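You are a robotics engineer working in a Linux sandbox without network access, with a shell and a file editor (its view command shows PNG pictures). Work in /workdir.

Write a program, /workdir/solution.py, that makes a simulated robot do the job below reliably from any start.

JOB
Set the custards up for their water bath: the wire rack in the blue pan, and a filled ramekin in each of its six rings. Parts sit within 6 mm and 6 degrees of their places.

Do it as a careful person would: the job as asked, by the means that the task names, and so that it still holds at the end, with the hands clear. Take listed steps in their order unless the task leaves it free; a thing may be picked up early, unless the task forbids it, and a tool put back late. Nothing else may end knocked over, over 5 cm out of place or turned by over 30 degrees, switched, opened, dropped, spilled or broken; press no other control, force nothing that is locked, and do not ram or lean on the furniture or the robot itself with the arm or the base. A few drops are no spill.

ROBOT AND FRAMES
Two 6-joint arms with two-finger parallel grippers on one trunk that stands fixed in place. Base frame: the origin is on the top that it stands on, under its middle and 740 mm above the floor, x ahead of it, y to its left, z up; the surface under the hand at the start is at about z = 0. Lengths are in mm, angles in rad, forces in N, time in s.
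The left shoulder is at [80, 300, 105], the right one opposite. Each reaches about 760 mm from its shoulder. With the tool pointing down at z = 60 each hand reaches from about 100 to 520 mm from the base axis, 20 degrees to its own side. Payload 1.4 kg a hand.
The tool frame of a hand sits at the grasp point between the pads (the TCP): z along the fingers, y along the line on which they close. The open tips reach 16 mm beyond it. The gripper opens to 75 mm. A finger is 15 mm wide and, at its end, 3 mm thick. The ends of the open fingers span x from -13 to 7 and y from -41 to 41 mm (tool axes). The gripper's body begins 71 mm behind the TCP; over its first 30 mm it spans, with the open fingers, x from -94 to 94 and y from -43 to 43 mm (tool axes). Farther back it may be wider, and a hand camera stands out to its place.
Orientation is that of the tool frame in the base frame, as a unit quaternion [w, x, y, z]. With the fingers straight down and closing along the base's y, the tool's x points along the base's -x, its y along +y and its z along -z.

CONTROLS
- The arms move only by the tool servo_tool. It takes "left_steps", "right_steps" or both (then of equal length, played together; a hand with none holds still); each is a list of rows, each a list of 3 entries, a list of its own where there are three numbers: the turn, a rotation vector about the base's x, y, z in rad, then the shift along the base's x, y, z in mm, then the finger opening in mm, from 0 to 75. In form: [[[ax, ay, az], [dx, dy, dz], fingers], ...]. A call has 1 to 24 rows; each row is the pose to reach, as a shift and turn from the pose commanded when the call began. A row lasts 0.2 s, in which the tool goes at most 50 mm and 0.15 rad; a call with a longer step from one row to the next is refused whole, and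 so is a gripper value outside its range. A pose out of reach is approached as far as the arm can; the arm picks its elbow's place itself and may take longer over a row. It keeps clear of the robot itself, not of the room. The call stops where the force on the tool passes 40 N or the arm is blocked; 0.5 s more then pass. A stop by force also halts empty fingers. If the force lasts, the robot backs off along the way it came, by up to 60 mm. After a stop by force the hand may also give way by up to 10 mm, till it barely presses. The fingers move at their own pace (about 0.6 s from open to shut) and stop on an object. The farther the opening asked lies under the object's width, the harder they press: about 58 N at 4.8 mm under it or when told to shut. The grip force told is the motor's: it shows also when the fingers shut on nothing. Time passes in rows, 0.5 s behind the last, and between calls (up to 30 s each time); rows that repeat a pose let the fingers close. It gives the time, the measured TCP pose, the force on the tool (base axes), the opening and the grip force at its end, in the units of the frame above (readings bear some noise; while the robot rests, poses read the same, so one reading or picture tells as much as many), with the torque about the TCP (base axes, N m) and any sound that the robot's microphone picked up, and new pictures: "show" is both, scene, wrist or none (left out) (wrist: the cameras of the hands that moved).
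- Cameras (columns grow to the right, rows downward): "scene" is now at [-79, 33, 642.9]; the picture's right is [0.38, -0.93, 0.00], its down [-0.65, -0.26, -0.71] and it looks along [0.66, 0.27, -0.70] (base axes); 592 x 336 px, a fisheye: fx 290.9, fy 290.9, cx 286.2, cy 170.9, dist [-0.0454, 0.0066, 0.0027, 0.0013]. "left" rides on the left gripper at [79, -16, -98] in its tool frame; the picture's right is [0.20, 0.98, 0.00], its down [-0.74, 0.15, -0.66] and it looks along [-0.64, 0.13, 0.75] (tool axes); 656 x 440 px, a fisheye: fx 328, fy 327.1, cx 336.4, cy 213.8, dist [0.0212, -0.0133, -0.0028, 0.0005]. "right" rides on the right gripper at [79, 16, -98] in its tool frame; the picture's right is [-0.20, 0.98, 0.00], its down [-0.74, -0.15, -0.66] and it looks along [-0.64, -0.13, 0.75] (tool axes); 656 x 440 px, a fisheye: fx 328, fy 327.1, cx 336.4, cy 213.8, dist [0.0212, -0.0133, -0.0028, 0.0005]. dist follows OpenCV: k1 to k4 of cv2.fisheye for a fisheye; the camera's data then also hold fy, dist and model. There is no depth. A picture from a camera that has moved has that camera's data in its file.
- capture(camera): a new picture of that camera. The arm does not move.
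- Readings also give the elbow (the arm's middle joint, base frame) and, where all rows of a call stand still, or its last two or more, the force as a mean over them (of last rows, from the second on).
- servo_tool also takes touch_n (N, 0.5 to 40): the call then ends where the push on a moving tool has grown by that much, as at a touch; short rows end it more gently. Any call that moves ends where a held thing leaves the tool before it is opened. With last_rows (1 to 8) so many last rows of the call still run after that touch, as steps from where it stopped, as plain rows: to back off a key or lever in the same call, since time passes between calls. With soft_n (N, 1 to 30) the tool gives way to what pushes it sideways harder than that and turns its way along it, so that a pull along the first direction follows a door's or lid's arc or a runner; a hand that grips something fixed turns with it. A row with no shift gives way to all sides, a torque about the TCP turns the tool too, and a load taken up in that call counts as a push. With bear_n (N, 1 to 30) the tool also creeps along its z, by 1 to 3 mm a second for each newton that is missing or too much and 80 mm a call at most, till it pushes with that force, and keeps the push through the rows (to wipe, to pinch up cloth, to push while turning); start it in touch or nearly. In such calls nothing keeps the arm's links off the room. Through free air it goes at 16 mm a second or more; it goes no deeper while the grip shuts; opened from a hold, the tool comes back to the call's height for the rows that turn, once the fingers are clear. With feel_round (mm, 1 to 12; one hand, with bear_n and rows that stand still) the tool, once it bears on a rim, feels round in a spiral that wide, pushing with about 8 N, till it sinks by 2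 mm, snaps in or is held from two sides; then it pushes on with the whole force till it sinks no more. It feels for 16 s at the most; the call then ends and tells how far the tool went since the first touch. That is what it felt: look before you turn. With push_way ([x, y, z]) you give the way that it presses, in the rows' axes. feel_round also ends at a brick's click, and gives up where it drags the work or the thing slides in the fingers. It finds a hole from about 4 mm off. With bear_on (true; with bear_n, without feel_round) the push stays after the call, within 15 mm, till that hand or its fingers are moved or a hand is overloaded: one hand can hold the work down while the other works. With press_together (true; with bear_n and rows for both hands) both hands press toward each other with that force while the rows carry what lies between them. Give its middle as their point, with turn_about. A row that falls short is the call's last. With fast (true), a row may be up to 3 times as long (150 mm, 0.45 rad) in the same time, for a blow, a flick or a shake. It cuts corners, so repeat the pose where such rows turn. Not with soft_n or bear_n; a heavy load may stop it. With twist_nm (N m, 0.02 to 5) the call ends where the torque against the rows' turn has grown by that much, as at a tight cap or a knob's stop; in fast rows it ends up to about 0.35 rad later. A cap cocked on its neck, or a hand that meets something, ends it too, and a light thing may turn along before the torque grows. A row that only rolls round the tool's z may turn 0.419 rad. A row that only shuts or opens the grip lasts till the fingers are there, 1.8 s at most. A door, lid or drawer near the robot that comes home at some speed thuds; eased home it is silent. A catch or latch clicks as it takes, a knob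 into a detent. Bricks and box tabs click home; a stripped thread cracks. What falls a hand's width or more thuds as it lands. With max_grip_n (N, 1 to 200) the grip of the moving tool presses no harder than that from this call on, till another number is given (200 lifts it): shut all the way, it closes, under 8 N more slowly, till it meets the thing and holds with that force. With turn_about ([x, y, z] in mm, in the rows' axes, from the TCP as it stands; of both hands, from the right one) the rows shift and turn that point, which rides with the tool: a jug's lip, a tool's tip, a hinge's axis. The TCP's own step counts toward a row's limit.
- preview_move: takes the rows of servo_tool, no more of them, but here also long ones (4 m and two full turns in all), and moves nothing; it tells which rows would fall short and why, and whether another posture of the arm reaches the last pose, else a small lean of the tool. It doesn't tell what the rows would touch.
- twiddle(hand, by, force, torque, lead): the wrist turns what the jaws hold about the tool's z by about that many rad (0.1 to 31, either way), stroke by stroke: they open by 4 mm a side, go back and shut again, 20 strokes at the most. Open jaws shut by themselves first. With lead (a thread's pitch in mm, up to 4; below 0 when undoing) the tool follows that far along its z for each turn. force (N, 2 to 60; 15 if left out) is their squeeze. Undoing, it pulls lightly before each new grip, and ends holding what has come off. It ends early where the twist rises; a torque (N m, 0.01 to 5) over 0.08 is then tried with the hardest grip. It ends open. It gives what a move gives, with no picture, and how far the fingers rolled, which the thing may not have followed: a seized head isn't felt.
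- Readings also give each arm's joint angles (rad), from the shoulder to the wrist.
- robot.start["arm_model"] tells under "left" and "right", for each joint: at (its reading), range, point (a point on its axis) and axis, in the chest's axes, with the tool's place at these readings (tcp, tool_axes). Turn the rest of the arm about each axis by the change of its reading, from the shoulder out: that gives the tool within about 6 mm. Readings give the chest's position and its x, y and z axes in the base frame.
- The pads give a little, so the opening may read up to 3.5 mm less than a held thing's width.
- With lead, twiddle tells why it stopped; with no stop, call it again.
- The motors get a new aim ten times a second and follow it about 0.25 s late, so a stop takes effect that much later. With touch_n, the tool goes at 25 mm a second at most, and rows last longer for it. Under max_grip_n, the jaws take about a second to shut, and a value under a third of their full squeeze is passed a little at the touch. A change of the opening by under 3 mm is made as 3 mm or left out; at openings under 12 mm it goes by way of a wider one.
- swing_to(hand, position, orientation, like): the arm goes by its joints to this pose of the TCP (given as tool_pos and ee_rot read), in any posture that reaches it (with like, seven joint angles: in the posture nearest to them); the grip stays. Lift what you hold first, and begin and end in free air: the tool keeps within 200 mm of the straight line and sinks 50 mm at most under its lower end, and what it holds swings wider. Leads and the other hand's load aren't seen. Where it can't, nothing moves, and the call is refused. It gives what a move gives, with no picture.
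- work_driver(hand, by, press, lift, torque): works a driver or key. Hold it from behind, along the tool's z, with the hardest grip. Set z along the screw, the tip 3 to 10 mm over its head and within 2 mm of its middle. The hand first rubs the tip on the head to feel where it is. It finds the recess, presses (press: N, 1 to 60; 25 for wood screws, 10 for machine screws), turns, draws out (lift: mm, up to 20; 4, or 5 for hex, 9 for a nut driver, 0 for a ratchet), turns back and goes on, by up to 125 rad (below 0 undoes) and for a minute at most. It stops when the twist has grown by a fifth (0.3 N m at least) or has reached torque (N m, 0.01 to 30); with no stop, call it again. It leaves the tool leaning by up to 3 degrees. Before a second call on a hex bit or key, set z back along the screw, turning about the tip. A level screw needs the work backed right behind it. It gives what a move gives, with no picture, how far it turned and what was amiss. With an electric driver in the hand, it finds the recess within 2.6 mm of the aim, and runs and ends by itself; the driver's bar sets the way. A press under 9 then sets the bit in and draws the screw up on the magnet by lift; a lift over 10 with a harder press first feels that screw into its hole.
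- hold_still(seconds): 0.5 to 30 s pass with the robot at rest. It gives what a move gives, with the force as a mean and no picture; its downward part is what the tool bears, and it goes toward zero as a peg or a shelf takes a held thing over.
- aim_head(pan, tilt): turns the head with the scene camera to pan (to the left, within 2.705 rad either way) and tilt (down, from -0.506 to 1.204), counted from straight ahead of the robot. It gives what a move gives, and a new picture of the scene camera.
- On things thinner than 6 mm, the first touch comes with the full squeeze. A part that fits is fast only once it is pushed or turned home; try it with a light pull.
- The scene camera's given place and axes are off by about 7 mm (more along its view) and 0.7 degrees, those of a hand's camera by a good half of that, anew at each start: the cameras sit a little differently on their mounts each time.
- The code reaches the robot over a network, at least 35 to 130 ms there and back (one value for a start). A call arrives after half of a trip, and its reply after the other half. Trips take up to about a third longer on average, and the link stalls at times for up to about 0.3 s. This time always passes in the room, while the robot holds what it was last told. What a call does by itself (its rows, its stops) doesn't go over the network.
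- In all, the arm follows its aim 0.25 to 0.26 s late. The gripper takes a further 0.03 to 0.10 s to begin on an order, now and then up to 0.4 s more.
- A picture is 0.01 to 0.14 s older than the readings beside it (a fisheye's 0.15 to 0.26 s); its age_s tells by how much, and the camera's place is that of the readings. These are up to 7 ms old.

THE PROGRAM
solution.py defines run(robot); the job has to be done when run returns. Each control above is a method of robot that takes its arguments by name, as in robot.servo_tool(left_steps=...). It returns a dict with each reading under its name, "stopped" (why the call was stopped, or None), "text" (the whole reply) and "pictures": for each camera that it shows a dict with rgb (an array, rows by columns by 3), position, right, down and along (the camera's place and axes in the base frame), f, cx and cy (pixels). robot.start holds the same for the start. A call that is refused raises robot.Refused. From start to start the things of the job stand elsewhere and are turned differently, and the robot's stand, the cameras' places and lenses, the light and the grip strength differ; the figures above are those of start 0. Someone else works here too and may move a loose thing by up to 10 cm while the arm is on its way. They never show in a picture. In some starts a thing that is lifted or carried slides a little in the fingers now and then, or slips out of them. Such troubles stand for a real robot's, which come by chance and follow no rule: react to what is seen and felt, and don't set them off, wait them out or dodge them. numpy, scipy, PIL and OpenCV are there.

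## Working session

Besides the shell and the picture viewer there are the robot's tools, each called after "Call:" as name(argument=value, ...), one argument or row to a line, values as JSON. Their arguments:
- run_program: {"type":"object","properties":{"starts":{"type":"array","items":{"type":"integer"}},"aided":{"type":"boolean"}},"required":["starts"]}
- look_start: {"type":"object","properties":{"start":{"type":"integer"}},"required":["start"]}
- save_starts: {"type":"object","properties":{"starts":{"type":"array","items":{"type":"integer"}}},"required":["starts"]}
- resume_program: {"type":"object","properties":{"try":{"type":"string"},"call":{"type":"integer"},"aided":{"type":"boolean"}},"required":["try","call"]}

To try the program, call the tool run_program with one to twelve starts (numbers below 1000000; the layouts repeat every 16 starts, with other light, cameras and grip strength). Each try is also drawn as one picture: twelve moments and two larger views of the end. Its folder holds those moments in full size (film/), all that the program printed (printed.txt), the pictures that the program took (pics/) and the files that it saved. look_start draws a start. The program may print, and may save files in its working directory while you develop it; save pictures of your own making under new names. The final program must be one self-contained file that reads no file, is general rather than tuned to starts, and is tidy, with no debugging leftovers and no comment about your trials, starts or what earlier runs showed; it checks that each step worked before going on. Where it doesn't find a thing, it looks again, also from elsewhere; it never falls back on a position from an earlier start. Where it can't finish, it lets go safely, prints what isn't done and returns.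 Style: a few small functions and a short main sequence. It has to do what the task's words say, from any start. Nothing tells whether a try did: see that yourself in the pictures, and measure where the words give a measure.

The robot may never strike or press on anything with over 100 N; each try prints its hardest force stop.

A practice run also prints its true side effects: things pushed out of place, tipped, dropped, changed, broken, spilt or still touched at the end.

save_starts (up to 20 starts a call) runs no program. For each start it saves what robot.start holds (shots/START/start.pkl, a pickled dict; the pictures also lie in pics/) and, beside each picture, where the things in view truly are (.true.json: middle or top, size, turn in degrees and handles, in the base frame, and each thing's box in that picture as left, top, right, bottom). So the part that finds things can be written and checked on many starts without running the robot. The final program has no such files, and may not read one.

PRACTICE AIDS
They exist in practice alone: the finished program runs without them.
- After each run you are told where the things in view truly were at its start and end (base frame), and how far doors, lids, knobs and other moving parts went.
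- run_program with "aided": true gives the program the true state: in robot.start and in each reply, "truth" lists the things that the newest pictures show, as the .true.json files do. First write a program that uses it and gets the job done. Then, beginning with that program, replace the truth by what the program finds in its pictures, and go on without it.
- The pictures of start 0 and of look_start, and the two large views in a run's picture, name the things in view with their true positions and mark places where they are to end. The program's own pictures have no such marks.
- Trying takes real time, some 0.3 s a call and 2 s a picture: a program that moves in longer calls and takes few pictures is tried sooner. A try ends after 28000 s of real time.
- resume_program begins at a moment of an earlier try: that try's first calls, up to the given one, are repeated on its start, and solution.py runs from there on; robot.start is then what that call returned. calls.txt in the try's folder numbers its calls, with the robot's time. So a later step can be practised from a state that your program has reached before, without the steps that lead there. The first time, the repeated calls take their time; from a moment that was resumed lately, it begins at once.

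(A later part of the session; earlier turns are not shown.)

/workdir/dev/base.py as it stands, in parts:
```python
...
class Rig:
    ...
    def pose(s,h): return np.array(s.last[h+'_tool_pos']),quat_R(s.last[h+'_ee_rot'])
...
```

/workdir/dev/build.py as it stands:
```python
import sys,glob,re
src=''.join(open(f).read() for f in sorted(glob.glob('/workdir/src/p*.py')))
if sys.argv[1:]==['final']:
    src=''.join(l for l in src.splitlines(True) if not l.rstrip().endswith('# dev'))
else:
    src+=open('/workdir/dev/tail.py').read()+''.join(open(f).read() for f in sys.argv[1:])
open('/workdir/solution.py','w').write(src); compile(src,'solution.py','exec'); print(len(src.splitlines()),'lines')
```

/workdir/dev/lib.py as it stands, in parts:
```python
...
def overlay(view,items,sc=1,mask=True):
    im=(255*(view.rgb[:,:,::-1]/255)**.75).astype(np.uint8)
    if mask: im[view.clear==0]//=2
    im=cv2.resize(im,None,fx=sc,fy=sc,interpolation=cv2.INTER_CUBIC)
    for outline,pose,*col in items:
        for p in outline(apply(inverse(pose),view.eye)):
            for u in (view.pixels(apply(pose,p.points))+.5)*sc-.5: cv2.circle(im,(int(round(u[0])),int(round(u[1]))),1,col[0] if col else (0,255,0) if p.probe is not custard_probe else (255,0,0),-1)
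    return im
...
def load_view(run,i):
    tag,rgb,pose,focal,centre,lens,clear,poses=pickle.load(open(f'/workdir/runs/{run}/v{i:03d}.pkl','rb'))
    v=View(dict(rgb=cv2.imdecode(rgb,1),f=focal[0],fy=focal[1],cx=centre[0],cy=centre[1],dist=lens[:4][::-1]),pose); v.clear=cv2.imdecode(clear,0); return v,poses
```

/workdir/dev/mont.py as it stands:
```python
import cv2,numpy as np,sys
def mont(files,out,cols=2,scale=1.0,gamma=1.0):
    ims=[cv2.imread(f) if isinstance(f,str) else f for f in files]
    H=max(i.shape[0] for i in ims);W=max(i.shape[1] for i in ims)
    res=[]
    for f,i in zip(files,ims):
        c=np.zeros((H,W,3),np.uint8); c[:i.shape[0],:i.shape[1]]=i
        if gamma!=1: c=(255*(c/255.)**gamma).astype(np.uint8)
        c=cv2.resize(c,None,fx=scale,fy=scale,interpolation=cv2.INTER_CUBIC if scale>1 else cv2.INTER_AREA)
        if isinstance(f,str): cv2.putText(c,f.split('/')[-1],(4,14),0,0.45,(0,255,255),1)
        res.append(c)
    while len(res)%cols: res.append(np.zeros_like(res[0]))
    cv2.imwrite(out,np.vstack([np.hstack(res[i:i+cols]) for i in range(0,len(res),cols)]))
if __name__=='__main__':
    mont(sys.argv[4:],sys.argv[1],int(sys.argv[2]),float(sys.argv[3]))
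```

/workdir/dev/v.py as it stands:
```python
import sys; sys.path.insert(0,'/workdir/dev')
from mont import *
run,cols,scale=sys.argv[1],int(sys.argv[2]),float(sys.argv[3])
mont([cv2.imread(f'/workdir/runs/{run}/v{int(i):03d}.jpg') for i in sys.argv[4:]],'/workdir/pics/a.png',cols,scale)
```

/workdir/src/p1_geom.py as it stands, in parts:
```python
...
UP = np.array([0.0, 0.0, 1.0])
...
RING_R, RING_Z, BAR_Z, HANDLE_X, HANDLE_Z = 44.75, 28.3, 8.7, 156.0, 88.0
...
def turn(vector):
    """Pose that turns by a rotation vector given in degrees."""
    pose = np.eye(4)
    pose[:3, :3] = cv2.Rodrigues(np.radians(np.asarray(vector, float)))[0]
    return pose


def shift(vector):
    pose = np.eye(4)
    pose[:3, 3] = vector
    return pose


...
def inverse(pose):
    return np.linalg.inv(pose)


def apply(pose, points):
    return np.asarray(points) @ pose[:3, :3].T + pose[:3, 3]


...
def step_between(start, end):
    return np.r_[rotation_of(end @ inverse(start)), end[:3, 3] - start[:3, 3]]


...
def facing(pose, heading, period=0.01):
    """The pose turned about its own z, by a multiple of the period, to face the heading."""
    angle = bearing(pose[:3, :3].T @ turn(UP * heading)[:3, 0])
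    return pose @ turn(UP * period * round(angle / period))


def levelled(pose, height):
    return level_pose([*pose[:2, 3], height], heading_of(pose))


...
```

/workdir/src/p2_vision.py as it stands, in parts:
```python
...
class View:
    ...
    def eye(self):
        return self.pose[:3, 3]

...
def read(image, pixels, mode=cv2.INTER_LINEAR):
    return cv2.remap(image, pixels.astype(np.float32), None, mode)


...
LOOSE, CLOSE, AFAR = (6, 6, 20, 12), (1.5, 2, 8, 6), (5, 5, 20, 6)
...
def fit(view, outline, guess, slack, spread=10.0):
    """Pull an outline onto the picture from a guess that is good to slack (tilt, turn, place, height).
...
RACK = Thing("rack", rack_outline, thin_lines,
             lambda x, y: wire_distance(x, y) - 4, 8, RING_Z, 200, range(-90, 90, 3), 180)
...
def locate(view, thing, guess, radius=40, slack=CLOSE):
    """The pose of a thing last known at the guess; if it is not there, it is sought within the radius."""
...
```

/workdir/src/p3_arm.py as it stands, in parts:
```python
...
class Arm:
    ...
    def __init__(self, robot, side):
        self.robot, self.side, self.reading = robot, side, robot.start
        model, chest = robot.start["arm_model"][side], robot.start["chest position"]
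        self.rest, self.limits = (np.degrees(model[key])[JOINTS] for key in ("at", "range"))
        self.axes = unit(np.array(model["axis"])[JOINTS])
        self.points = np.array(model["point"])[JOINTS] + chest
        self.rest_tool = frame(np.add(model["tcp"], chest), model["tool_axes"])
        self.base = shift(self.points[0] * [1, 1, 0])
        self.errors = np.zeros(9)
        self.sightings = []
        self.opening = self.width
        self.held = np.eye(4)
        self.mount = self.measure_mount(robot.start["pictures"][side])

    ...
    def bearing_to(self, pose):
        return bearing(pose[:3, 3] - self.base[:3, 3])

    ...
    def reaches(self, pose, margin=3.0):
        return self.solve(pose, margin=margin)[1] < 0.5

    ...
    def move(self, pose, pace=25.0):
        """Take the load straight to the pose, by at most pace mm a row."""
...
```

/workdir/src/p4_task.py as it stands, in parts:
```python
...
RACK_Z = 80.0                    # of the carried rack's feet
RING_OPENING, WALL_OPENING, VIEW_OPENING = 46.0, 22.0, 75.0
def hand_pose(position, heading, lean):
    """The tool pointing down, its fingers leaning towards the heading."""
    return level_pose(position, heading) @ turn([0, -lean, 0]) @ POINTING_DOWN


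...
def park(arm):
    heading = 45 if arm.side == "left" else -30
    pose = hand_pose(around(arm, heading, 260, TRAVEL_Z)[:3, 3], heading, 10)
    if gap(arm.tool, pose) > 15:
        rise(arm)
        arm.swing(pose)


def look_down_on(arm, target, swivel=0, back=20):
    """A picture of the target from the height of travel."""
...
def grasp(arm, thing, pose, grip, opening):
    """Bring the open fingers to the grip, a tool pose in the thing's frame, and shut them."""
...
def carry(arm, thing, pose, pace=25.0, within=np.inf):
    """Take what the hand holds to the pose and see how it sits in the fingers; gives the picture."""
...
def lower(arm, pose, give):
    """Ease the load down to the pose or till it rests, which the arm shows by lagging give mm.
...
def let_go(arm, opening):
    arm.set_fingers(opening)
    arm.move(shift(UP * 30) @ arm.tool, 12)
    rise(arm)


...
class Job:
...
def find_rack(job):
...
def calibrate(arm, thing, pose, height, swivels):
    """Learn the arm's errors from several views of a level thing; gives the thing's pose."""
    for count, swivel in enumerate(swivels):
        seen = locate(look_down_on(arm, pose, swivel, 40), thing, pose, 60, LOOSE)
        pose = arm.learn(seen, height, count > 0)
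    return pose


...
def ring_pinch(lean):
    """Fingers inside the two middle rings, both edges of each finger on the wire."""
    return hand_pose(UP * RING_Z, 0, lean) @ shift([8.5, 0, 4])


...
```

View /workdir/runs/010_start0/film.png

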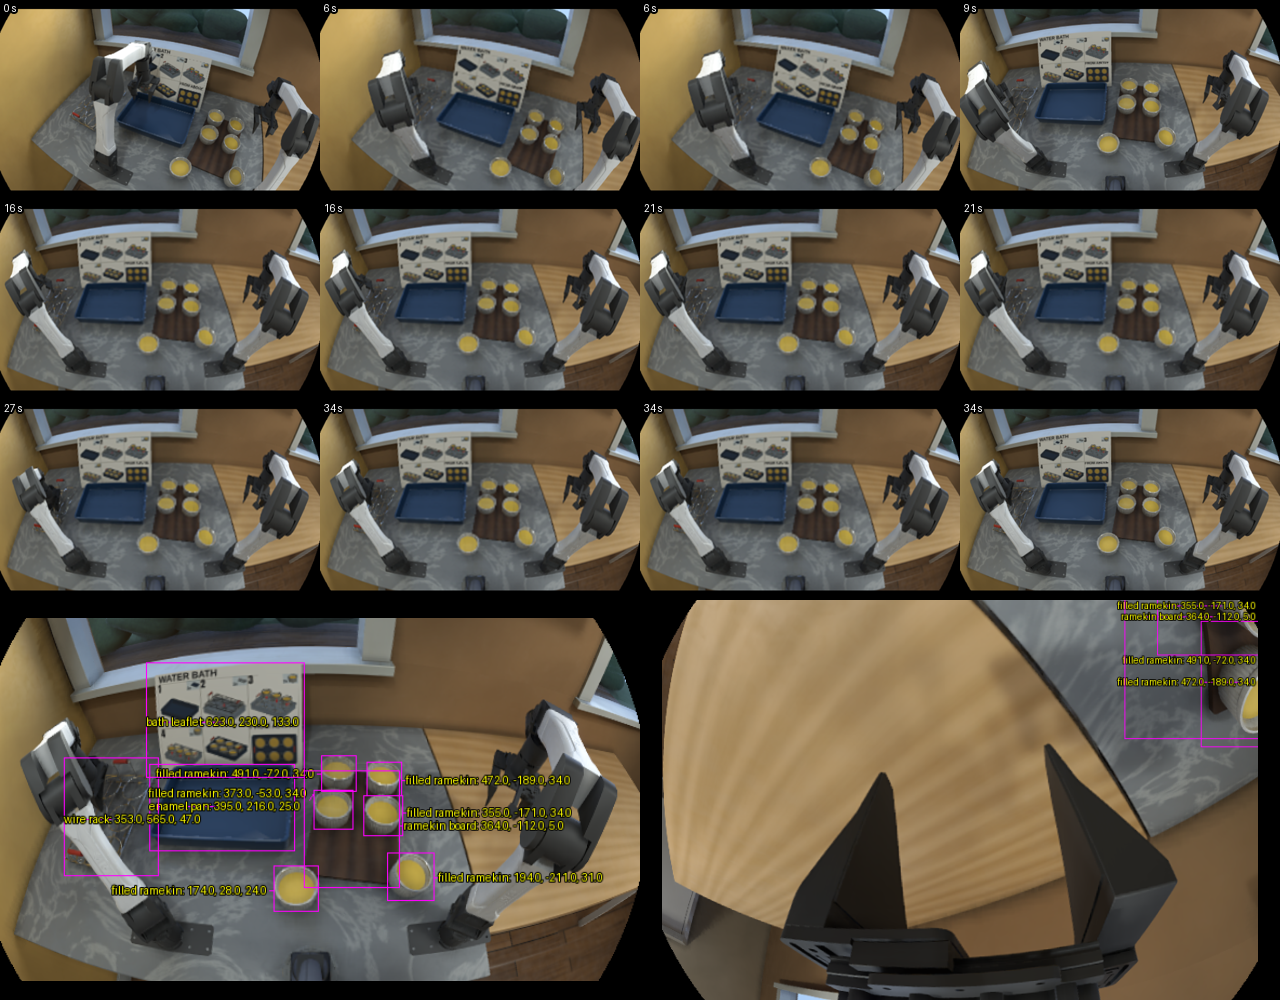

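```bash
cd /workdir; cat > dev/e4.py <<'E'

def run(robot):
    job = Job(robot); arm = job.left
    park(arm)
    rack = calibrate(arm, RACK, find_rack(job), 0, (20, -40))
    home = rack = facing(rack, arm.bearing_to(rack) - 25, 180)
    for k in range(6):
        plans = [(levelled(home, height), ring_pinch(lean)) for height in (RACK_Z, 50, 25) for lean in (8, 12, 16, 21)]
        lifted, grip = [(l, g) for l, g in plans if arm.reaches(l @ g)][0]
        try:
            grasp(arm, RACK, rack, grip, RING_OPENING)
            h0 = arm.held; w0 = arm.width
            carry(arm, RACK, lifted, 15); h1 = arm.held
            arm.move(shift([-30, -20, 0]) @ lifted @ turn(UP * -20))
            carry(arm, RACK, lifted, 25); h2 = arm.held
            carry(arm, RACK, levelled(home, 25), 15); h3 = arm.held
            lower(arm, levelled(home, -2), 16)
            print(k, "ok  w", w0, arm.width, "held", inverse(h0)[:3, 3], "d1", step_between(h0, h1), "d3", step_between(h0, h3))
        except Trouble as e:
            print(k, "FAIL", robot_time(arm), str(e)[:60], "held", inverse(arm.held)[:3, 3])
        let_go(arm, RING_OPENING)
        rack = locate(look_down_on(arm, home), RACK, home, 100, LOOSE)
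def robot_time(arm): return arm.reading["time_s"]
E
python3 dev/build.py dev/e4.py
```

```text
1057 lines
```

Call:
run_program(
  starts=[0,1,2,3,4,5],
  aided=true,
)

```text
start 0: the program ran to its end; ended at 193 s after 126 calls; force stops 0; side effects: none; picture: runs/011_start0/film.png
truly, at the start (base frame, mm): enamel pan middle [395.0, 216.0, 25.0], turned -91.0 degrees; wire rack middle [358.0, 568.0, 47.0], turned -3.0 degrees; filled ramekin middle [194.0, -211.0, 31.0], turned -54.0 degrees; filled ramekin middle [355.0, -171.0, 34.0], turned -76.0 degrees; filled ramekin middle [472.0, -189.0, 34.0], turned -53.0 degrees; filled ramekin middle [174.0, 28.0, 24.0], turned -96.0 degrees; filled ramekin middle [373.0, -53.0, 34.0], turned -7.0 degrees; filled ramekin middle [491.0, -72.0, 34.0], turned 16.0 degrees; ramekin board middle [364.0, -112.0, 5.0], turned -99.0 degrees; bath leaflet middle [623.0, 230.0, 133.0], turned -90.0 degrees
truly, at the end (base frame, mm): enamel pan middle [395.0, 216.0, 25.0], turned -91.0 degrees; wire rack middle [346.0, 568.0, 47.0], turned -5.0 degrees; filled ramekin middle [194.0, -211.0, 31.0], turned -54.0 degrees; filled ramekin middle [355.0, -171.0, 34.0], turned -76.0 degrees; filled ramekin middle [472.0, -189.0, 34.0], turned -53.0 degrees; filled ramekin middle [174.0, 28.0, 24.0], turned -96.0 degrees; filled ramekin middle [373.0, -53.0, 34.0], turned -7.0 degrees; filled ramekin middle [491.0, -72.0, 34.0], turned 16.0 degrees; ramekin board middle [364.0, -112.0, 5.0], turned -99.0 degrees; bath leaflet middle [623.0, 230.0, 133.0], turned -90.0 degrees
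0 ok  w 26.6 26.6 held [-7.2 -0.2 22.3] d1 [-0.2 -0.4  0.1 -0.8  0.  -0.2] d3 [-0.3  0.1  0.1 -0.3  0.2 -0.3]
1 FAIL 63.6 stopped in row 7 (left hand): the held thing left the tool;  held [-7.4 -0.3 21.8]
2 ok  w 26.8 26.6 held [-7.4 -0.2 24.5] d1 [-0.3  0.2 -0.  -0.   0.2 -0.2] d3 [ 0.   0.7  0.1  0.5  0.3 -0.5]
3 FAIL 124.8 stopped in row 6 (left hand): the held thing left the tool;  held [-8.6 -0.4 22.2]
4 ok  w 26.6 26.4 held [-6.9 -1.3 23.3] d1 [-0.1 -0.1  0.3 -0.4 -1.1  0.6] d3 [-0.1  0.8  0.2  0.2 -1.   0.8]
5 FAIL 185.2 stopped in row 9 (left hand): the held thing left the tool;  held [-8.7 -0.3 22. ]

start 1: the program crashed; ended at 0 s after 1 calls; force stops 0; side effects: none; picture: runs/011_start1/film.png
truly, at the start (base frame, mm): enamel pan middle [376.0, 221.0, 25.0], turned -89.0 degrees; wire rack middle [354.0, 580.0, 47.0], turned -5.0 degrees; filled ramekin middle [211.0, -231.0, 24.0], turned -176.0 degrees; filled ramekin middle [345.0, -165.0, 34.0], turned -75.0 degrees; filled ramekin middle [537.0, -241.0, 29.0], turned 157.0 degrees; filled ramekin middle [178.0, 101.0, 24.0], turned 7.0 degrees; filled ramekin middle [361.0, -47.0, 34.0], turned -6.0 degrees; filled ramekin middle [479.0, -64.0, 34.0], turned 17.0 degrees; ramekin board middle [353.0, -106.0, 5.0], turned -98.0 degrees; bath leaflet middle [623.0, 230.0, 133.0], turned -90.0 degrees
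truly, at the end (base frame, mm): enamel pan middle [376.0, 221.0, 25.0], turned -89.0 degrees; wire rack middle [354.0, 580.0, 47.0], turned -5.0 degrees; filled ramekin middle [211.0, -231.0, 24.0], turned -176.0 degrees; filled ramekin middle [345.0, -165.0, 34.0], turned -75.0 degrees; filled ramekin middle [537.0, -241.0, 29.0], turned 157.0 degrees; filled ramekin middle [178.0, 101.0, 24.0], turned 7.0 degrees; filled ramekin middle [361.0, -47.0, 34.0], turned -6.0 degrees; filled ramekin middle [479.0, -64.0, 34.0], turned 17.0 degrees; ramekin board middle [353.0, -106.0, 5.0], turned -98.0 degrees; bath leaflet middle [623.0, 230.0, 133.0], turned -90.0 degrees
Traceback (most recent call last):
  File "solution.py", line 1038, in run
    park(arm)
    ~~~~^^^^^
  File "solution.py", line 646, in park
    rise(arm)
    ~~~~^^^^^
  File "solution.py", line 639, in rise
    arm.move(next(filter(arm.reaches, poses), above), 30)
    ~~~~~~~~^^^^^^^^^^^^^^^^^^^^^^^^^^^^^^^^^^^^^^^^^^^^^
  File "solution.py", line 585, in move
    self.play(path[1:])
    ~~~~~~~~~^^^^^^^^^^
  File "solution.py", line 1029, in _logged_play
    try: _play(self, path)
         ~~~~~^^^^^^^^^^^^
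  File "solution.py", line 573, in play
    self.reading = self.robot.servo_tool(**{self.side + "_steps": rows})
                   ~~~~~~~~~~~~~~~~~~~~~^^^^^^^^^^^^^^^^^^^^^^^^^^^^^^^^
Refused: 75.1 is not a number from 0 to 75

start 2: the program ran to its end; ended at 250 s after 170 calls; force stops 0; side effects: none; picture: runs/011_start2/film.png
truly, at the start (base frame, mm): enamel pan middle [369.0, 240.0, 25.0], turned -88.0 degrees; wire rack middle [353.0, 549.0, 47.0], turned 0.0 degrees; filled ramekin middle [165.0, -206.0, 30.0], turned 12.0 degrees; filled ramekin middle [326.0, -152.0, 34.0], turned -75.0 degrees; filled ramekin middle [468.0, -247.0, 30.0], turned 55.0 degrees; filled ramekin middle [188.0, 108.0, 24.0], turned -96.0 degrees; filled ramekin middle [344.0, -35.0, 34.0], turned -6.0 degrees; filled ramekin middle [528.0, -106.0, 30.0], turned -141.0 degrees; bath leaflet middle [630.0, 223.0, 133.0], turned -89.0 degrees; ramekin board middle [335.0, -93.0, 5.0], turned -98.0 degrees
truly, at the end (base frame, mm): enamel pan middle [369.0, 240.0, 25.0], turned -88.0 degrees; wire rack middle [354.0, 548.0, 47.0], turned 0.0 degrees; filled ramekin middle [165.0, -206.0, 30.0], turned 12.0 degrees; filled ramekin middle [326.0, -152.0, 34.0], turned -75.0 degrees; filled ramekin middle [468.0, -247.0, 30.0], turned 55.0 degrees; filled ramekin middle [188.0, 108.0, 24.0], turned -96.0 degrees; filled ramekin middle [344.0, -35.0, 34.0], turned -6.0 degrees; filled ramekin middle [528.0, -106.0, 30.0], turned -141.0 degrees; ramekin board middle [335.0, -93.0, 5.0], turned -98.0 degrees; bath leaflet middle [630.0, 223.0, 133.0], turned -89.0 degrees
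0 ok  w 26.3 26.3 held [-6.1 -0.2 23.7] d1 [-0.2  0.   0.  -0.2  0.2  0.1] d3 [-0.2  0.2 -0.  -0.1  0.3  0.2]
1 ok  w 26.3 26.3 held [-6.8  0.1 24.4] d1 [-0.1  0.  -0.2  0.3  0.4 -0.3] d3 [-0.2  0.1 -0.2  0.3  0.5 -0.2]
2 ok  w 26.5 26.4 held [-6.9  0.  23.9] d1 [-0.1 -0.2  0.1 -0.1  0.3  0.1] d3 [-0.1  0.   0.1 -0.   0.5  0.1]
3 ok  w 26.7 26.3 held [-7.5 -0.6 22.9] d1 [-0.1  6.5  0.1  4.2 -0.2  1.2] d3 [-0.1  7.1  0.2  4.6 -0.1  1.4]
4 ok  w 26.7 26.5 held [-8.  -0.1 22.7] d1 [-0.   0.3  0.1  1.   0.4  0.2] d3 [-0.1  0.4 -0.   1.1  0.5  0.3]
5 ok  w 26.5 26.5 held [-7.1  0.  22.1] d1 [ 0.1  0.2 -0.1  0.5  0.4 -0. ] d3 [ 0.   0.4 -0.1  0.5  0.5  0.1]

start 3: the program ran to its end; ended at 236 s after 169 calls; force stops 0; side effects: none; picture: runs/011_start3/film.png
truly, at the start (base frame, mm): enamel pan middle [370.0, 217.0, 25.0], turned -89.0 degrees; wire rack middle [341.0, 539.0, 47.0], turned 5.0 degrees; filled ramekin middle [227.0, -235.0, 30.0], turned -98.0 degrees; filled ramekin middle [338.0, -238.0, 30.0], turned 91.0 degrees; filled ramekin middle [509.0, -221.0, 34.0], turned 65.0 degrees; filled ramekin middle [242.0, -38.0, 34.0], turned -25.0 degrees; filled ramekin middle [360.0, -47.0, 34.0], turned -2.0 degrees; filled ramekin middle [479.0, -55.0, 34.0], turned 21.0 degrees; ramekin board middle [356.0, -106.0, 5.0], turned -94.0 degrees; bath leaflet middle [623.0, 230.0, 133.0], turned -90.0 degrees
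truly, at the end (base frame, mm): enamel pan middle [370.0, 217.0, 25.0], turned -89.0 degrees; wire rack middle [342.0, 541.0, 47.0], turned 5.0 degrees; filled ramekin middle [227.0, -235.0, 30.0], turned -98.0 degrees; filled ramekin middle [338.0, -238.0, 30.0], turned 91.0 degrees; filled ramekin middle [509.0, -221.0, 34.0], turned 65.0 degrees; filled ramekin middle [242.0, -38.0, 34.0], turned -25.0 degrees; filled ramekin middle [360.0, -47.0, 34.0], turned -2.0 degrees; filled ramekin middle [479.0, -55.0, 34.0], turned 21.0 degrees; ramekin board middle [356.0, -106.0, 5.0], turned -94.0 degrees; bath leaflet middle [623.0, 230.0, 133.0], turned -90.0 degrees
0 ok  w 26.8 26.8 held [-7.4 -0.  22. ] d1 [-0.3 -0.5  0.1 -0.8  0.4 -2. ] d3 [-0.3 -0.3  0.1 -0.6  0.5 -1.8]
1 ok  w 26.6 26.6 held [-6.7  0.5 22.8] d1 [ 0.1 -0.3 -0.3  0.3  0.8 -0.1] d3 [-0.1 -0.2 -0.3  0.4  0.8 -0.1]
2 ok  w 26.6 26.6 held [-7.4 -1.  22. ] d1 [ 0.1  0.  -0.2  0.4 -0.6  0.3] d3 [-0.1  0.1 -0.1  0.4 -0.7  0.3]
3 ok  w 26.7 26.6 held [-8.   0.2 22.2] d1 [-0.  -0.1 -0.   0.5  0.5 -0.6] d3 [-0.1  0.  -0.1  0.6  0.5 -0.5]
4 ok  w 26.6 26.6 held [-7.9  0.2 22. ] d1 [ 0.1 -0.2 -0.2  0.9  0.5  0.1] d3 [ 0.1 -0.  -0.2  1.1  0.5  0.2]
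5 ok  w 26.7 26.6 held [-7.7  0.2 21.5] d1 [-0.  -0.1 -0.2  0.4  0.5 -0.3] d3 [-0.1  0.1 -0.2  0.6  0.6 -0.2]

start 4: the program ran to its end; ended at 244 s after 168 calls; force stops 0; side effects: none; picture: runs/011_start4/film.png
truly, at the start (base frame, mm): enamel pan middle [389.0, 224.0, 25.0], turned -90.0 degrees; wire rack middle [344.0, 558.0, 47.0], turned 5.0 degrees; filled ramekin middle [181.0, -256.0, 24.0], turned 100.0 degrees; filled ramekin middle [385.0, -153.0, 34.0], turned -1.0 degrees; filled ramekin middle [539.0, -187.0, 30.0], turned 67.0 degrees; filled ramekin middle [126.0, 8.0, 24.0], turned 7.0 degrees; filled ramekin middle [337.0, -42.0, 34.0], turned 4.0 degrees; filled ramekin middle [494.0, -64.0, 34.0], turned 174.0 degrees; ramekin board middle [339.0, -102.0, 5.0], turned -88.0 degrees; bath leaflet middle [627.0, 212.0, 133.0], turned -91.0 degrees
truly, at the end (base frame, mm): enamel pan middle [389.0, 224.0, 25.0], turned -90.0 degrees; wire rack middle [344.0, 559.0, 47.0], turned 5.0 degrees; filled ramekin middle [181.0, -256.0, 24.0], turned 100.0 degrees; filled ramekin middle [385.0, -153.0, 34.0], turned -1.0 degrees; filled ramekin middle [539.0, -187.0, 30.0], turned 67.0 degrees; filled ramekin middle [126.0, 8.0, 24.0], turned 7.0 degrees; filled ramekin middle [337.0, -42.0, 34.0], turned 4.0 degrees; filled ramekin middle [494.0, -64.0, 34.0], turned 174.0 degrees; ramekin board middle [339.0, -102.0, 5.0], turned -88.0 degrees; bath leaflet middle [627.0, 212.0, 133.0], turned -91.0 degrees
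0 ok  w 26.5 26.5 held [-7.8 -0.3 22.6] d1 [ 0.2  0.2 -0.2  1.2 -0.   0.2] d3 [ 0.1  0.1 -0.2  1.2 -0.   0. ]
1 ok  w 26.7 26.7 held [-8.2 -1.1 21.1] d1 [ 0.2  0.4 -0.1  0.9 -0.9  0.6] d3 [ 0.1  0.5 -0.1  1.  -0.9  0.6]
2 ok  w 26.5 26.5 held [-7.5 -1.  22.9] d1 [ 0.1  0.3 -0.   0.7 -0.8  0.2] d3 [ 0.2  0.2  0.   0.7 -0.8 -0.1]
3 ok  w 26.2 26.2 held [-7.2  0.7 24. ] d1 [ 0.   0.  -0.2  0.9  1.1  0.5] d3 [-0.   0.1 -0.1  1.   1.   0.4]
4 ok  w 26.7 26.7 held [-8.1 -1.3 21.5] d1 [ 0.2  0.3 -0.1  0.7 -1.   0.3] d3 [ 0.3  0.3 -0.   0.6 -1.   0.3]
5 ok  w 26.5 26.5 held [-7.5 -0.8 21.7] d1 [ 0.2  0.2 -0.1  0.7 -0.6  0.8] d3 [ 0.3  0.2 -0.   0.8 -0.6  0.7]

start 5: the program ran to its end; ended at 240 s after 158 calls; force stops 0; side effects: none; picture: runs/011_start5/film.png
truly, at the start (base frame, mm): enamel pan middle [391.0, 242.0, 25.0], turned -89.0 degrees; wire rack middle [344.0, 550.0, 47.0], turned 1.0 degrees; filled ramekin middle [191.0, -228.0, 30.0], turned -33.0 degrees; filled ramekin middle [354.0, -242.0, 30.0], turned -84.0 degrees; filled ramekin middle [542.0, -225.0, 31.0], turned 31.0 degrees; filled ramekin middle [233.0, -8.0, 34.0], turned -95.0 degrees; filled ramekin middle [371.0, -46.0, 34.0], turned 0.0 degrees; filled ramekin middle [490.0, -50.0, 34.0], turned 23.0 degrees; ramekin board middle [369.0, -105.0, 5.0], turned -92.0 degrees; bath leaflet middle [628.0, 245.0, 133.0], turned -91.0 degrees
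truly, at the end (base frame, mm): enamel pan middle [391.0, 242.0, 25.0], turned -89.0 degrees; wire rack middle [342.0, 547.0, 47.0], turned 1.0 degrees; filled ramekin middle [191.0, -228.0, 30.0], turned -33.0 degrees; filled ramekin middle [354.0, -242.0, 30.0], turned -84.0 degrees; filled ramekin middle [542.0, -225.0, 31.0], turned 31.0 degrees; filled ramekin middle [233.0, -8.0, 34.0], turned -95.0 degrees; filled ramekin middle [371.0, -46.0, 34.0], turned 0.0 degrees; filled ramekin middle [490.0, -50.0, 34.0], turned 23.0 degrees; ramekin board middle [369.0, -105.0, 5.0], turned -92.0 degrees; bath leaflet middle [628.0, 245.0, 133.0], turned -91.0 degrees
0 ok  w 26.6 26.6 held [-7.4 -0.  22.1] d1 [-0.2 -0.2 -0.1 -0.   0.2 -0.3] d3 [-0.2 -0.1 -0.1 -0.1  0.3 -0.2]
1 ok  w 26.6 25.9 held [-8.   0.4 22.1] d1 [-0.1 -0.2 -0.2  0.9  0.5 -0.3] d3 [ 0.1  2.4 -0.2  3.6  0.7  3.4]
2 ok  w 26.4 26.4 held [-6.7 -0.3 22.3] d1 [-0.1 -0.2  0.1 -0.  -0.3  0.1] d3 [-0.  -0.3  0.  -0.1 -0.1  0.1]
3 ok  w 26.6 26.6 held [-6.6 -0.5 22.5] d1 [-0.1 -0.2 -0.1  0.6 -0.3 -0.3] d3 [-0.  -0.3 -0.1  0.5 -0.2 -0.2]
4 ok  w 26.6 26.6 held [-7.8  0.1 21.3] d1 [-0.2 -0.1 -0.   0.5  0.3  0. ] d3 [-0.3 -0.1 -0.   0.5  0.4  0.1]
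5 FAIL 232.0 stopped in row 6 (left hand): the held thing left the tool;  held [-6.8 -0.4 21.5]
```

```bash
cd /workdir; sed -i 's/self.opening = self.width$/self.opening = min(self.width, 75.0)/' src/p3_arm.py; grep -n "self.opening =" src/p3_arm.py; grep -B3 -A1 "left the tool" runs/011_start0/log.txt runs/011_start5/log.txt | cut -c1-220 | grep -v snap | head -30; python3 dev/build.py
```

```text
27:        self.opening = min(self.width, 75.0)
runs/011_start0/log.txt-rack 0.91 212 [360.  568.4  -0.3   0.3  -0.2  -5.9] d [ 0.2  0.1  0.1 -0.3  0.8 -0.2]
runs/011_start0/log.txt-    . l t 59.6 n 4 at [353.  568.8  21.9] miss [-0.2 -0.2 -0.2  0.7 -0.4 -1. ] F [-0.3, 0.8, 1.7] w 45.8  
runs/011_start0/log.txt-    . l t 61.2 n 4 at [352.7 568.8  21.5] miss [ 0.   0.1  0.2 -0.3  0.  -0.3] F [-0.5, 0.1, 0.3] w 26.6  
runs/011_start0/log.txt:    . l t 63.6 n 9 at [359.3 566.9  63.8] miss [ -0.5   0.7  -0.6   0.5  -2.  -16.1] F [0.3, -0.3, -0.6] w 0.0 stopped in row 7 (left hand): the held thing left the tool; the commanded pose is now
runs/011_start0/log.txt-    . l t 65.2 n 4 at [352.2 567.6  85.7] miss [-0.  0.  0.  0.  0.  0.] F [1.2, 0.8, 0.3] w 45.8  
--
runs/011_start0/log.txt-    . l t 122.9 n 9 at [356.7 565.2  64.1] miss [ -1.4   2.   -0.2  -1.6  -3.4 -15.6] F [-0.3, -0.3, -4.9] w 27.3  
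runs/011_start0/log.txt-rack 0.9 171 [356.5 564.7  64.    1.8   1.5  -5.5] d [-0.1 -0.2  0.1 -0.1 -0.6 -0.1]
runs/011_start0/log.txt:    . l t 124.8 n 8 at [337.1 553.1  93.2] miss [ 0.4 -2.1  1.9  6.9  3.5 12.8] F [-2.3, -2.1, -2.2] w 0.0 stopped in row 6 (left hand): the held thing left the tool; the commanded pose is now the
runs/011_start0/log.txt-    . l t 126.4 n 4 at [327.9 555.8 114.4] miss [-0.1  0.2 -0.  -0.3 -0.3 -0.6] F [0.3, 0.0, 0.3] w 45.5  
--
runs/011_start0/log.txt-rack 0.88 207 [360.9 569.6  -0.1   0.1  -0.   -5.6] d [-0.1 -0.2 -0.   0.6  0.5  0.3]
runs/011_start0/log.txt-    . l t 180.9 n 4 at [352.4 571.2  23.4] miss [ 0.3 -0.  -0.2 -0.7  0.8  0.3] F [-0.3, 0.6, 1.1] w 46.4  
runs/011_start0/log.txt-    . l t 182.5 n 4 at [352.2 570.1  22. ] miss [-0.4  0.2  0.  -0.2 -1.  -1.5] F [-0.4, 0.6, 2.1] w 27.1  
runs/011_start0/log.txt:    . l t 185.2 n 9 at [359.8 569.1  73.2] miss [-0.3  0.4 -0.   0.9  0.  -6.7] F [-0.9, -0.7, -0.4] w 0.0 stopped in row 9 (left hand): the held thing left the tool; the commanded pose is now the
runs/011_start0/log.txt-    . l t 187.0 n 4 at [351.6 569.5  95.3] miss [ 0.   0.  -0.1  0.3 -0.3  0. ] F [0.1, -0.1, 0.3] w 45.8  
--
runs/011_start5/log.txt-rack 0.89 213 [347.  551.9  -0.1  -0.1   0.3   3.1] d [-0.  -0.1 -0.   0.   0.   0.4]
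runs/011_start5/log.txt-    . l t 228.1 n 4 at [339.9 550.7  22.3] miss [ 0.   0.1 -0.3  0.9 -0.8 -0.7] F [-0.2, 0.7, 0.8] w 45.6  
runs/011_start5/log.txt-    . l t 229.8 n 4 at [340.1 551.1  21.3] miss [ 0.2 -0.1  0.   0.2  0.4 -1. ] F [-1.2, -1.3, 0.6] w 26.6  
runs/011_start5/log.txt:    . l t 232.0 n 9 at [343.9 549.3  51.3] miss [ -1.    0.8  -0.3  -1.2  -2.2 -28.8] F [0.2, -0.4, -0.2] w 0.0 stopped in row 6 (left hand): the held thing left the tool; the commanded pose is no
runs/011_start5/log.txt-    . l t 233.9 n 4 at [337.9 548.3  72.9] miss [-0.   0.  -0.1  0.5 -0.6  0. ] F [-0.2, -0.2, -0.6] w 45.8  
1034 lines
```

Call:
run_program(
  starts=[3],
  aided=true,
)

```text
start 3: the program crashed; ended at 69 s after 45 calls; force stops 0; side effects: none; picture: runs/012_start3/film.png
truly, at the start (base frame, mm): enamel pan middle [370.0, 217.0, 25.0], turned -89.0 degrees; wire rack middle [341.0, 539.0, 47.0], turned 5.0 degrees; filled ramekin middle [227.0, -235.0, 30.0], turned -98.0 degrees; filled ramekin middle [338.0, -238.0, 30.0], turned 91.0 degrees; filled ramekin middle [509.0, -221.0, 34.0], turned 65.0 degrees; filled ramekin middle [242.0, -38.0, 34.0], turned -25.0 degrees; filled ramekin middle [360.0, -47.0, 34.0], turned -2.0 degrees; filled ramekin middle [479.0, -55.0, 34.0], turned 21.0 degrees; ramekin board middle [356.0, -106.0, 5.0], turned -94.0 degrees; bath leaflet middle [623.0, 230.0, 133.0], turned -90.0 degrees
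truly, at the end (base frame, mm): enamel pan middle [370.0, 217.0, 25.0], turned -89.0 degrees; wire rack middle [368.0, 219.0, 51.0], turned -87.0 degrees; filled ramekin middle [227.0, -235.0, 30.0], turned -98.0 degrees; filled ramekin middle [338.0, -238.0, 30.0], turned 91.0 degrees; filled ramekin middle [509.0, -221.0, 34.0], turned 65.0 degrees; filled ramekin middle [242.0, -38.0, 34.0], turned -25.0 degrees; filled ramekin middle [360.0, -47.0, 34.0], turned -2.0 degrees; filled ramekin middle [479.0, -55.0, 34.0], turned 21.0 degrees; bath leaflet middle [623.0, 230.0, 133.0], turned -90.0 degrees; ramekin board middle [356.0, -106.0, 5.0], turned -94.0 degrees
Traceback (most recent call last):
  File "solution.py", line 1002, in run
    set_rack(job)
    ~~~~~~~~^^^^^
  File "solution.py", line 857, in set_rack
    raise Trouble("the rack does not sit in the middle of the pan")
<run_path>.Trouble: the rack does not sit in the middle of the pan
```

```bash
cd /workdir; cat runs/012_start3/log.txt | grep -v snap | cut -c1-200 | tail -32; grep "w 2[5-9]" runs/011_start0/log.txt | awk '{print $4, $(NF)}' | tr '\n' ';'; python3 dev/v.py 012_start3 2 1 11 13 14
```

```text
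    . l t 30.1 n 9 at [338.7 537.3  66.4] miss [ -1.3   1.8  -0.1  -1.8  -2.4 -14. ] F [1.4, 0.4, -5.7] w 26.8  
rack 0.86 178 [338.2 537.2  67.    1.6   1.4   3.1] d [-0.1 -0.2  0.1 -0.5 -0.2  0.6]
    . l t 31.7 n 4 at [320.7 542.   82.9] miss [-0.  -0.4 -0.1  0.9  1.7  2.9] F [3.4, 3.1, -2.7] w 26.8  
    . l t 36.0 n 19 at [318.9 538.6  80.9] miss [-2.  -0.7  0.1 -1.1 -0.8  0.2] F [1.1, 0.1, -4.3] w 26.8  
rack 0.87 178 [319.  538.7  80.7  -0.9   1.7 -62. ] d [ 0.3 -0.2 -0.   0.1  0.1 -0.2]
    . l t 39.2 n 12 at [319.5 324.1 102. ] miss [ 0.3 -0.2 -0.3 -0.2  1.6  2.1] F [1.4, 0.8, -4.2] w 26.8  
rack 0.86 176 [319.5 324.3 101.6  -0.2  -0.7 -89.1] d [ 0.5  0.  -0.  -0.1  0.2 -0.4]
pan 0.84 96 [367.4 214.7  -4.   -1.4   0.2 -90.1] d [-0.2 -1.4 -1.4 -9.6  0.9 -4. ]
    . l t 41.6 n 8 at [365.2 216.7  70.3] miss [ 0.5  0.2 -0.  -2.   1.9 -0.7] F [-5.7, 1.7, -7.5] w 26.8  
    . l t 43.0 n 4 at [367.  215.9  71.2] miss [ 0.4 -0.1  0.   0.2  0.4  0.5] F [-2.3, 0.1, -4.4] w 26.8  
rack 0.84 173 [367.1 215.5  71.4  -0.1  -0.2 -90.1] d [-0.4 -0.1  0.1  0.1 -0.3  0.2]
pan 0.95 88 [369.  218.9  -1.6  -1.2   0.8 -89.3] d [-0.6  0.2  0.8  1.6  4.3  2.3]
    . l t 44.6 n 4 at [370.4 217.   58.4] miss [-0.2 -0.3 -0.1  1.3 -2.   2.1] F [0.6, -0.5, -2.5] w 26.8  
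    . l t 45.9 n 4 at [368.6 218.2  56. ] miss [-0.1  0.1  0.  -0.8 -0.1 -1. ] F [1.4, -0.8, -3.6] w 26.8  
rack 0.85 175 [368.4 218.3  55.8   0.2  -0.  -89.4] d [ 0.2  0.2 -0.1 -0.2  0.1 -0.1]
   search pan 0.78 69 -> 0.89 66
pan 0.78 69 [368.5 216.4  -1.4  -1.1   1.1 -89.2] d [-0.3  0.1  0.1 -0.5 -2.5  0.3]
    . l t 48.7 n 6 at [367.7 217.5  33.2] miss [ 0.2  0.3 -0.  -0.7  1.   1. ] F [-0.5, 0.1, -3.1] w 26.8  
    . l t 50.1 n 4 at [368.1 216.9  32. ] miss [-0.1 -0.1  0.2 -0.2  0.2 -0.4] F [0.9, 0.2, -3.6] w 26.8  
    . l t 51.5 n 4 at [369.1 216.4  23.2] miss [-0.  -0.3  0.1  0.5 -0.1  1.3] F [-1.4, 0.1, -4.9] w 26.8  
    . l t 52.8 n 4 at [368.6 216.5  12.9] miss [-0.  -0.3  0.1 -0.   0.1 -0.2] F [1.6, 0.8, -3.0] w 26.8  
    . l t 54.2 n 4 at [367.8 216.4   6.9] miss [ 0.1  0.3 -0.  -0.6 -0.1  0.3] F [-3.2, 1.2, -2.8] w 26.8  
    . l t 55.5 n 4 at [368.2 217.    3.3] miss [ 0.   0.1 -0.  -0.3  0.6  1.4] F [1.9, -0.7, -1.3] w 26.8  
    . l t 56.9 n 4 at [368.3 216.9   3. ] miss [-0.   0.  -0.  -0.2  0.5  4.8] F [1.2, -0.2, 2.4] w 26.8  
    . l t 58.3 n 4 at [367.9 216.4   2.7] miss [-0.  -0.  -0.  -0.6 -0.   4.7] F [2.0, -0.1, 5.6] w 26.8  
    . l t 59.6 n 4 at [368.  217.    1.6] miss [-0.   0.   0.1 -0.6  0.6  4. ] F [-1.0, -0.1, 9.2] w 26.8  
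    . l t 61.2 n 4 at [369.2 224.   20.8] miss [-0.1 -0.6  0.1  1.6 -1.1 -1.4] F [-0.5, 1.4, 6.3] w 45.9  
    . l t 62.9 n 6 at [371.9 222.4  39.2] miss [  0.    0.   -0.1   2.8  -1.6 -11.6] F [0.2, 0.9, -0.9] w 45.8  
    . l t 64.9 n 7 at [373.1 222.7 150. ] miss [ 0.  -0.   0.   1.2  0.3  0. ] F [-0.7, -0.5, -1.7] w 45.8  
    . l t 68.5 n 15 at [299.1 216.3 153.9] miss [ 0.3  0.1 -0.2  0.6 -0.1  3.9] F [-1.0, 0.8, -1.1] w 45.8  
rack 0.89 401 [369.  215.1   3.5   0.2   0.3 -88.8] d [-0.3  0.2  0.3  1.  -1.9  1.8]
RACK MISS 0.8 [0.  0.  3.2 4.4 9.6 3.6] 0.36 3.45
22.8 26.6;25.2 26.6;27.7 26.6;29.9 26.6;32.2 26.6;33.9 26.6;35.3 26.6;36.7 26.6;38.1 26.6;39.5 26.6;40.9 26.6;42.3 26.6;61.2 26.6;82.2 26.8;84.6 26.6;87.1 26.6;89.3 26.6;91.6 26.6;93.2 26.6;94.7 26.6;96.1 26.6;97.5 26.6;98.9 26.6;100.3 26.6;101.7 26.6;120.5 27.3;122.9 27.3;144.2 26.6;146.6 26.4;149.1 26.4;151.3 26.4;153.6 26.4;155.2 26.4;156.6 26.4;158.0 26.4;159.4 26.4;160.9 26.4;162.3 26.4;163.7 26.4;182.5 27.1;
```

View /workdir/pics/a.png

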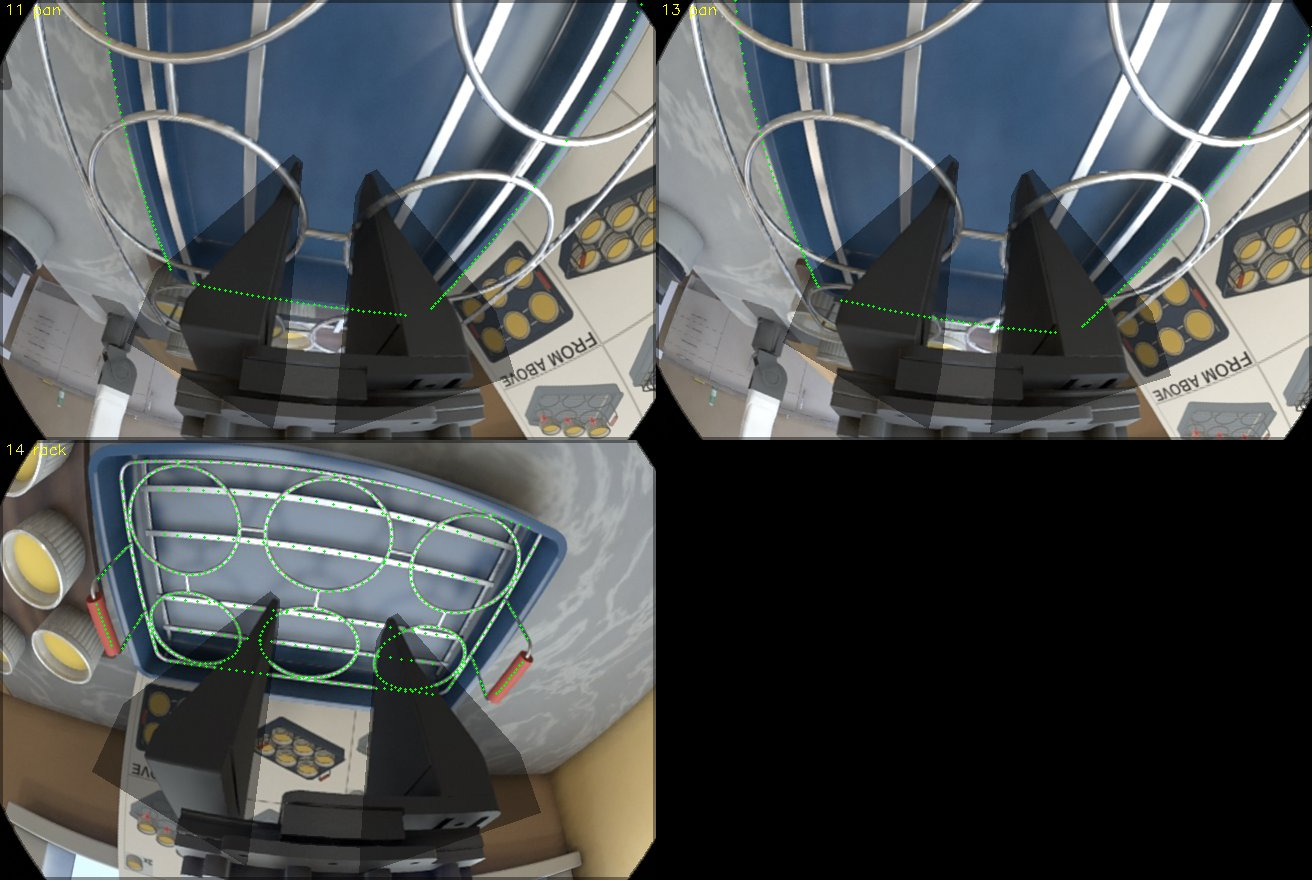

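```bash
cd /workdir; cat > dev/t15.py <<'E'
exec(open('/workdir/dev/lib.py').read())
v,(rack,)=load_view('012_start3',14)
for sp in (10,6,4,2):
    f=fit(v,pan_outline,rack@shift(-UP*3.5),(0.1,3,10,0.3),sp)
    print(sp,f.match,f.count,step_between(f.pose@shift(UP*3.5),rack))
f=fit(v,pan_outline,rack@shift(-UP*3.5),(0.1,3,10,0.3))
cv2.imwrite('pics/a.png',overlay(v,[(pan_outline,f.pose,(0,0,255)),(pan_outline,rack@shift(-UP*3.5))],2)[:700])
E
OMP_NUM_THREADS=1 python3 dev/t15.py
cat > dev/e4.py <<'E'

def run(robot):
    job = Job(robot); arm = job.left
    park(arm)
    rack = calibrate(arm, RACK, find_rack(job), 0, (20, -40))
    home = rack = facing(rack, arm.bearing_to(rack) - 25, 180)
    for dz, cx in ((4, 8.5), (-2, 6), (-8, 3.8)):
      for dx in (-3, -1.5, 0, 1.5, 3):
        pinch = lambda lean: hand_pose(UP * RING_Z, 0, lean) @ shift([cx + dx, 0, dz])
        plans = [(levelled(home, height), pinch(lean)) for height in (60, 50, 25) for lean in (8, 12, 16, 21)]
        lifted, grip = [(l, g) for l, g in plans if arm.reaches(l @ g)][0]
        w0 = f = 0; h0 = np.eye(4)
        try:
            grasp(arm, RACK, rack, grip, RING_OPENING)
            h0 = arm.held; w0 = arm.width; f = arm.reading["left_grasp_force"]
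            carry(arm, RACK, lifted, 15); h1 = arm.held
            arm.move(shift([-30, -20, 0]) @ lifted @ turn(UP * -20))
            carry(arm, RACK, levelled(home, 25), 15); h3 = arm.held
            w1 = arm.width
            lower(arm, levelled(home, -2), 16)
            res = f"ok {w1} {step_between(h0, h1)[[1, 3, 5]]} {step_between(h0, h3)[[1, 3, 5]]}"
        except Trouble as e:
            res = "FAIL " + str(e)[:30]
        print(dz, dx, "wire", apply(h0, UP * RING_Z)[[0, 2]], w0, f, res, file=open("res.txt", "a"))
        let_go(arm, RING_OPENING)
        rack = locate(look_down_on(arm, home), RACK, home, 100, LOOSE)
E
python3 dev/build.py dev/e4.py
```

```text
10 0.7954993 105.80141 [0.01 0.   3.22 4.42 9.55 0.07]
6 0.9644073 135.98143 [-0.01  0.02  1.61  0.14  2.09 -0.35]
4 0.7315747 105.346756 [ 0.   -0.03  0.48  1.94  1.63 -0.16]
2 0.96047336 140.22911 [-0.01  0.02  1.42 -0.17  2.07 -0.36]
1060 lines
```

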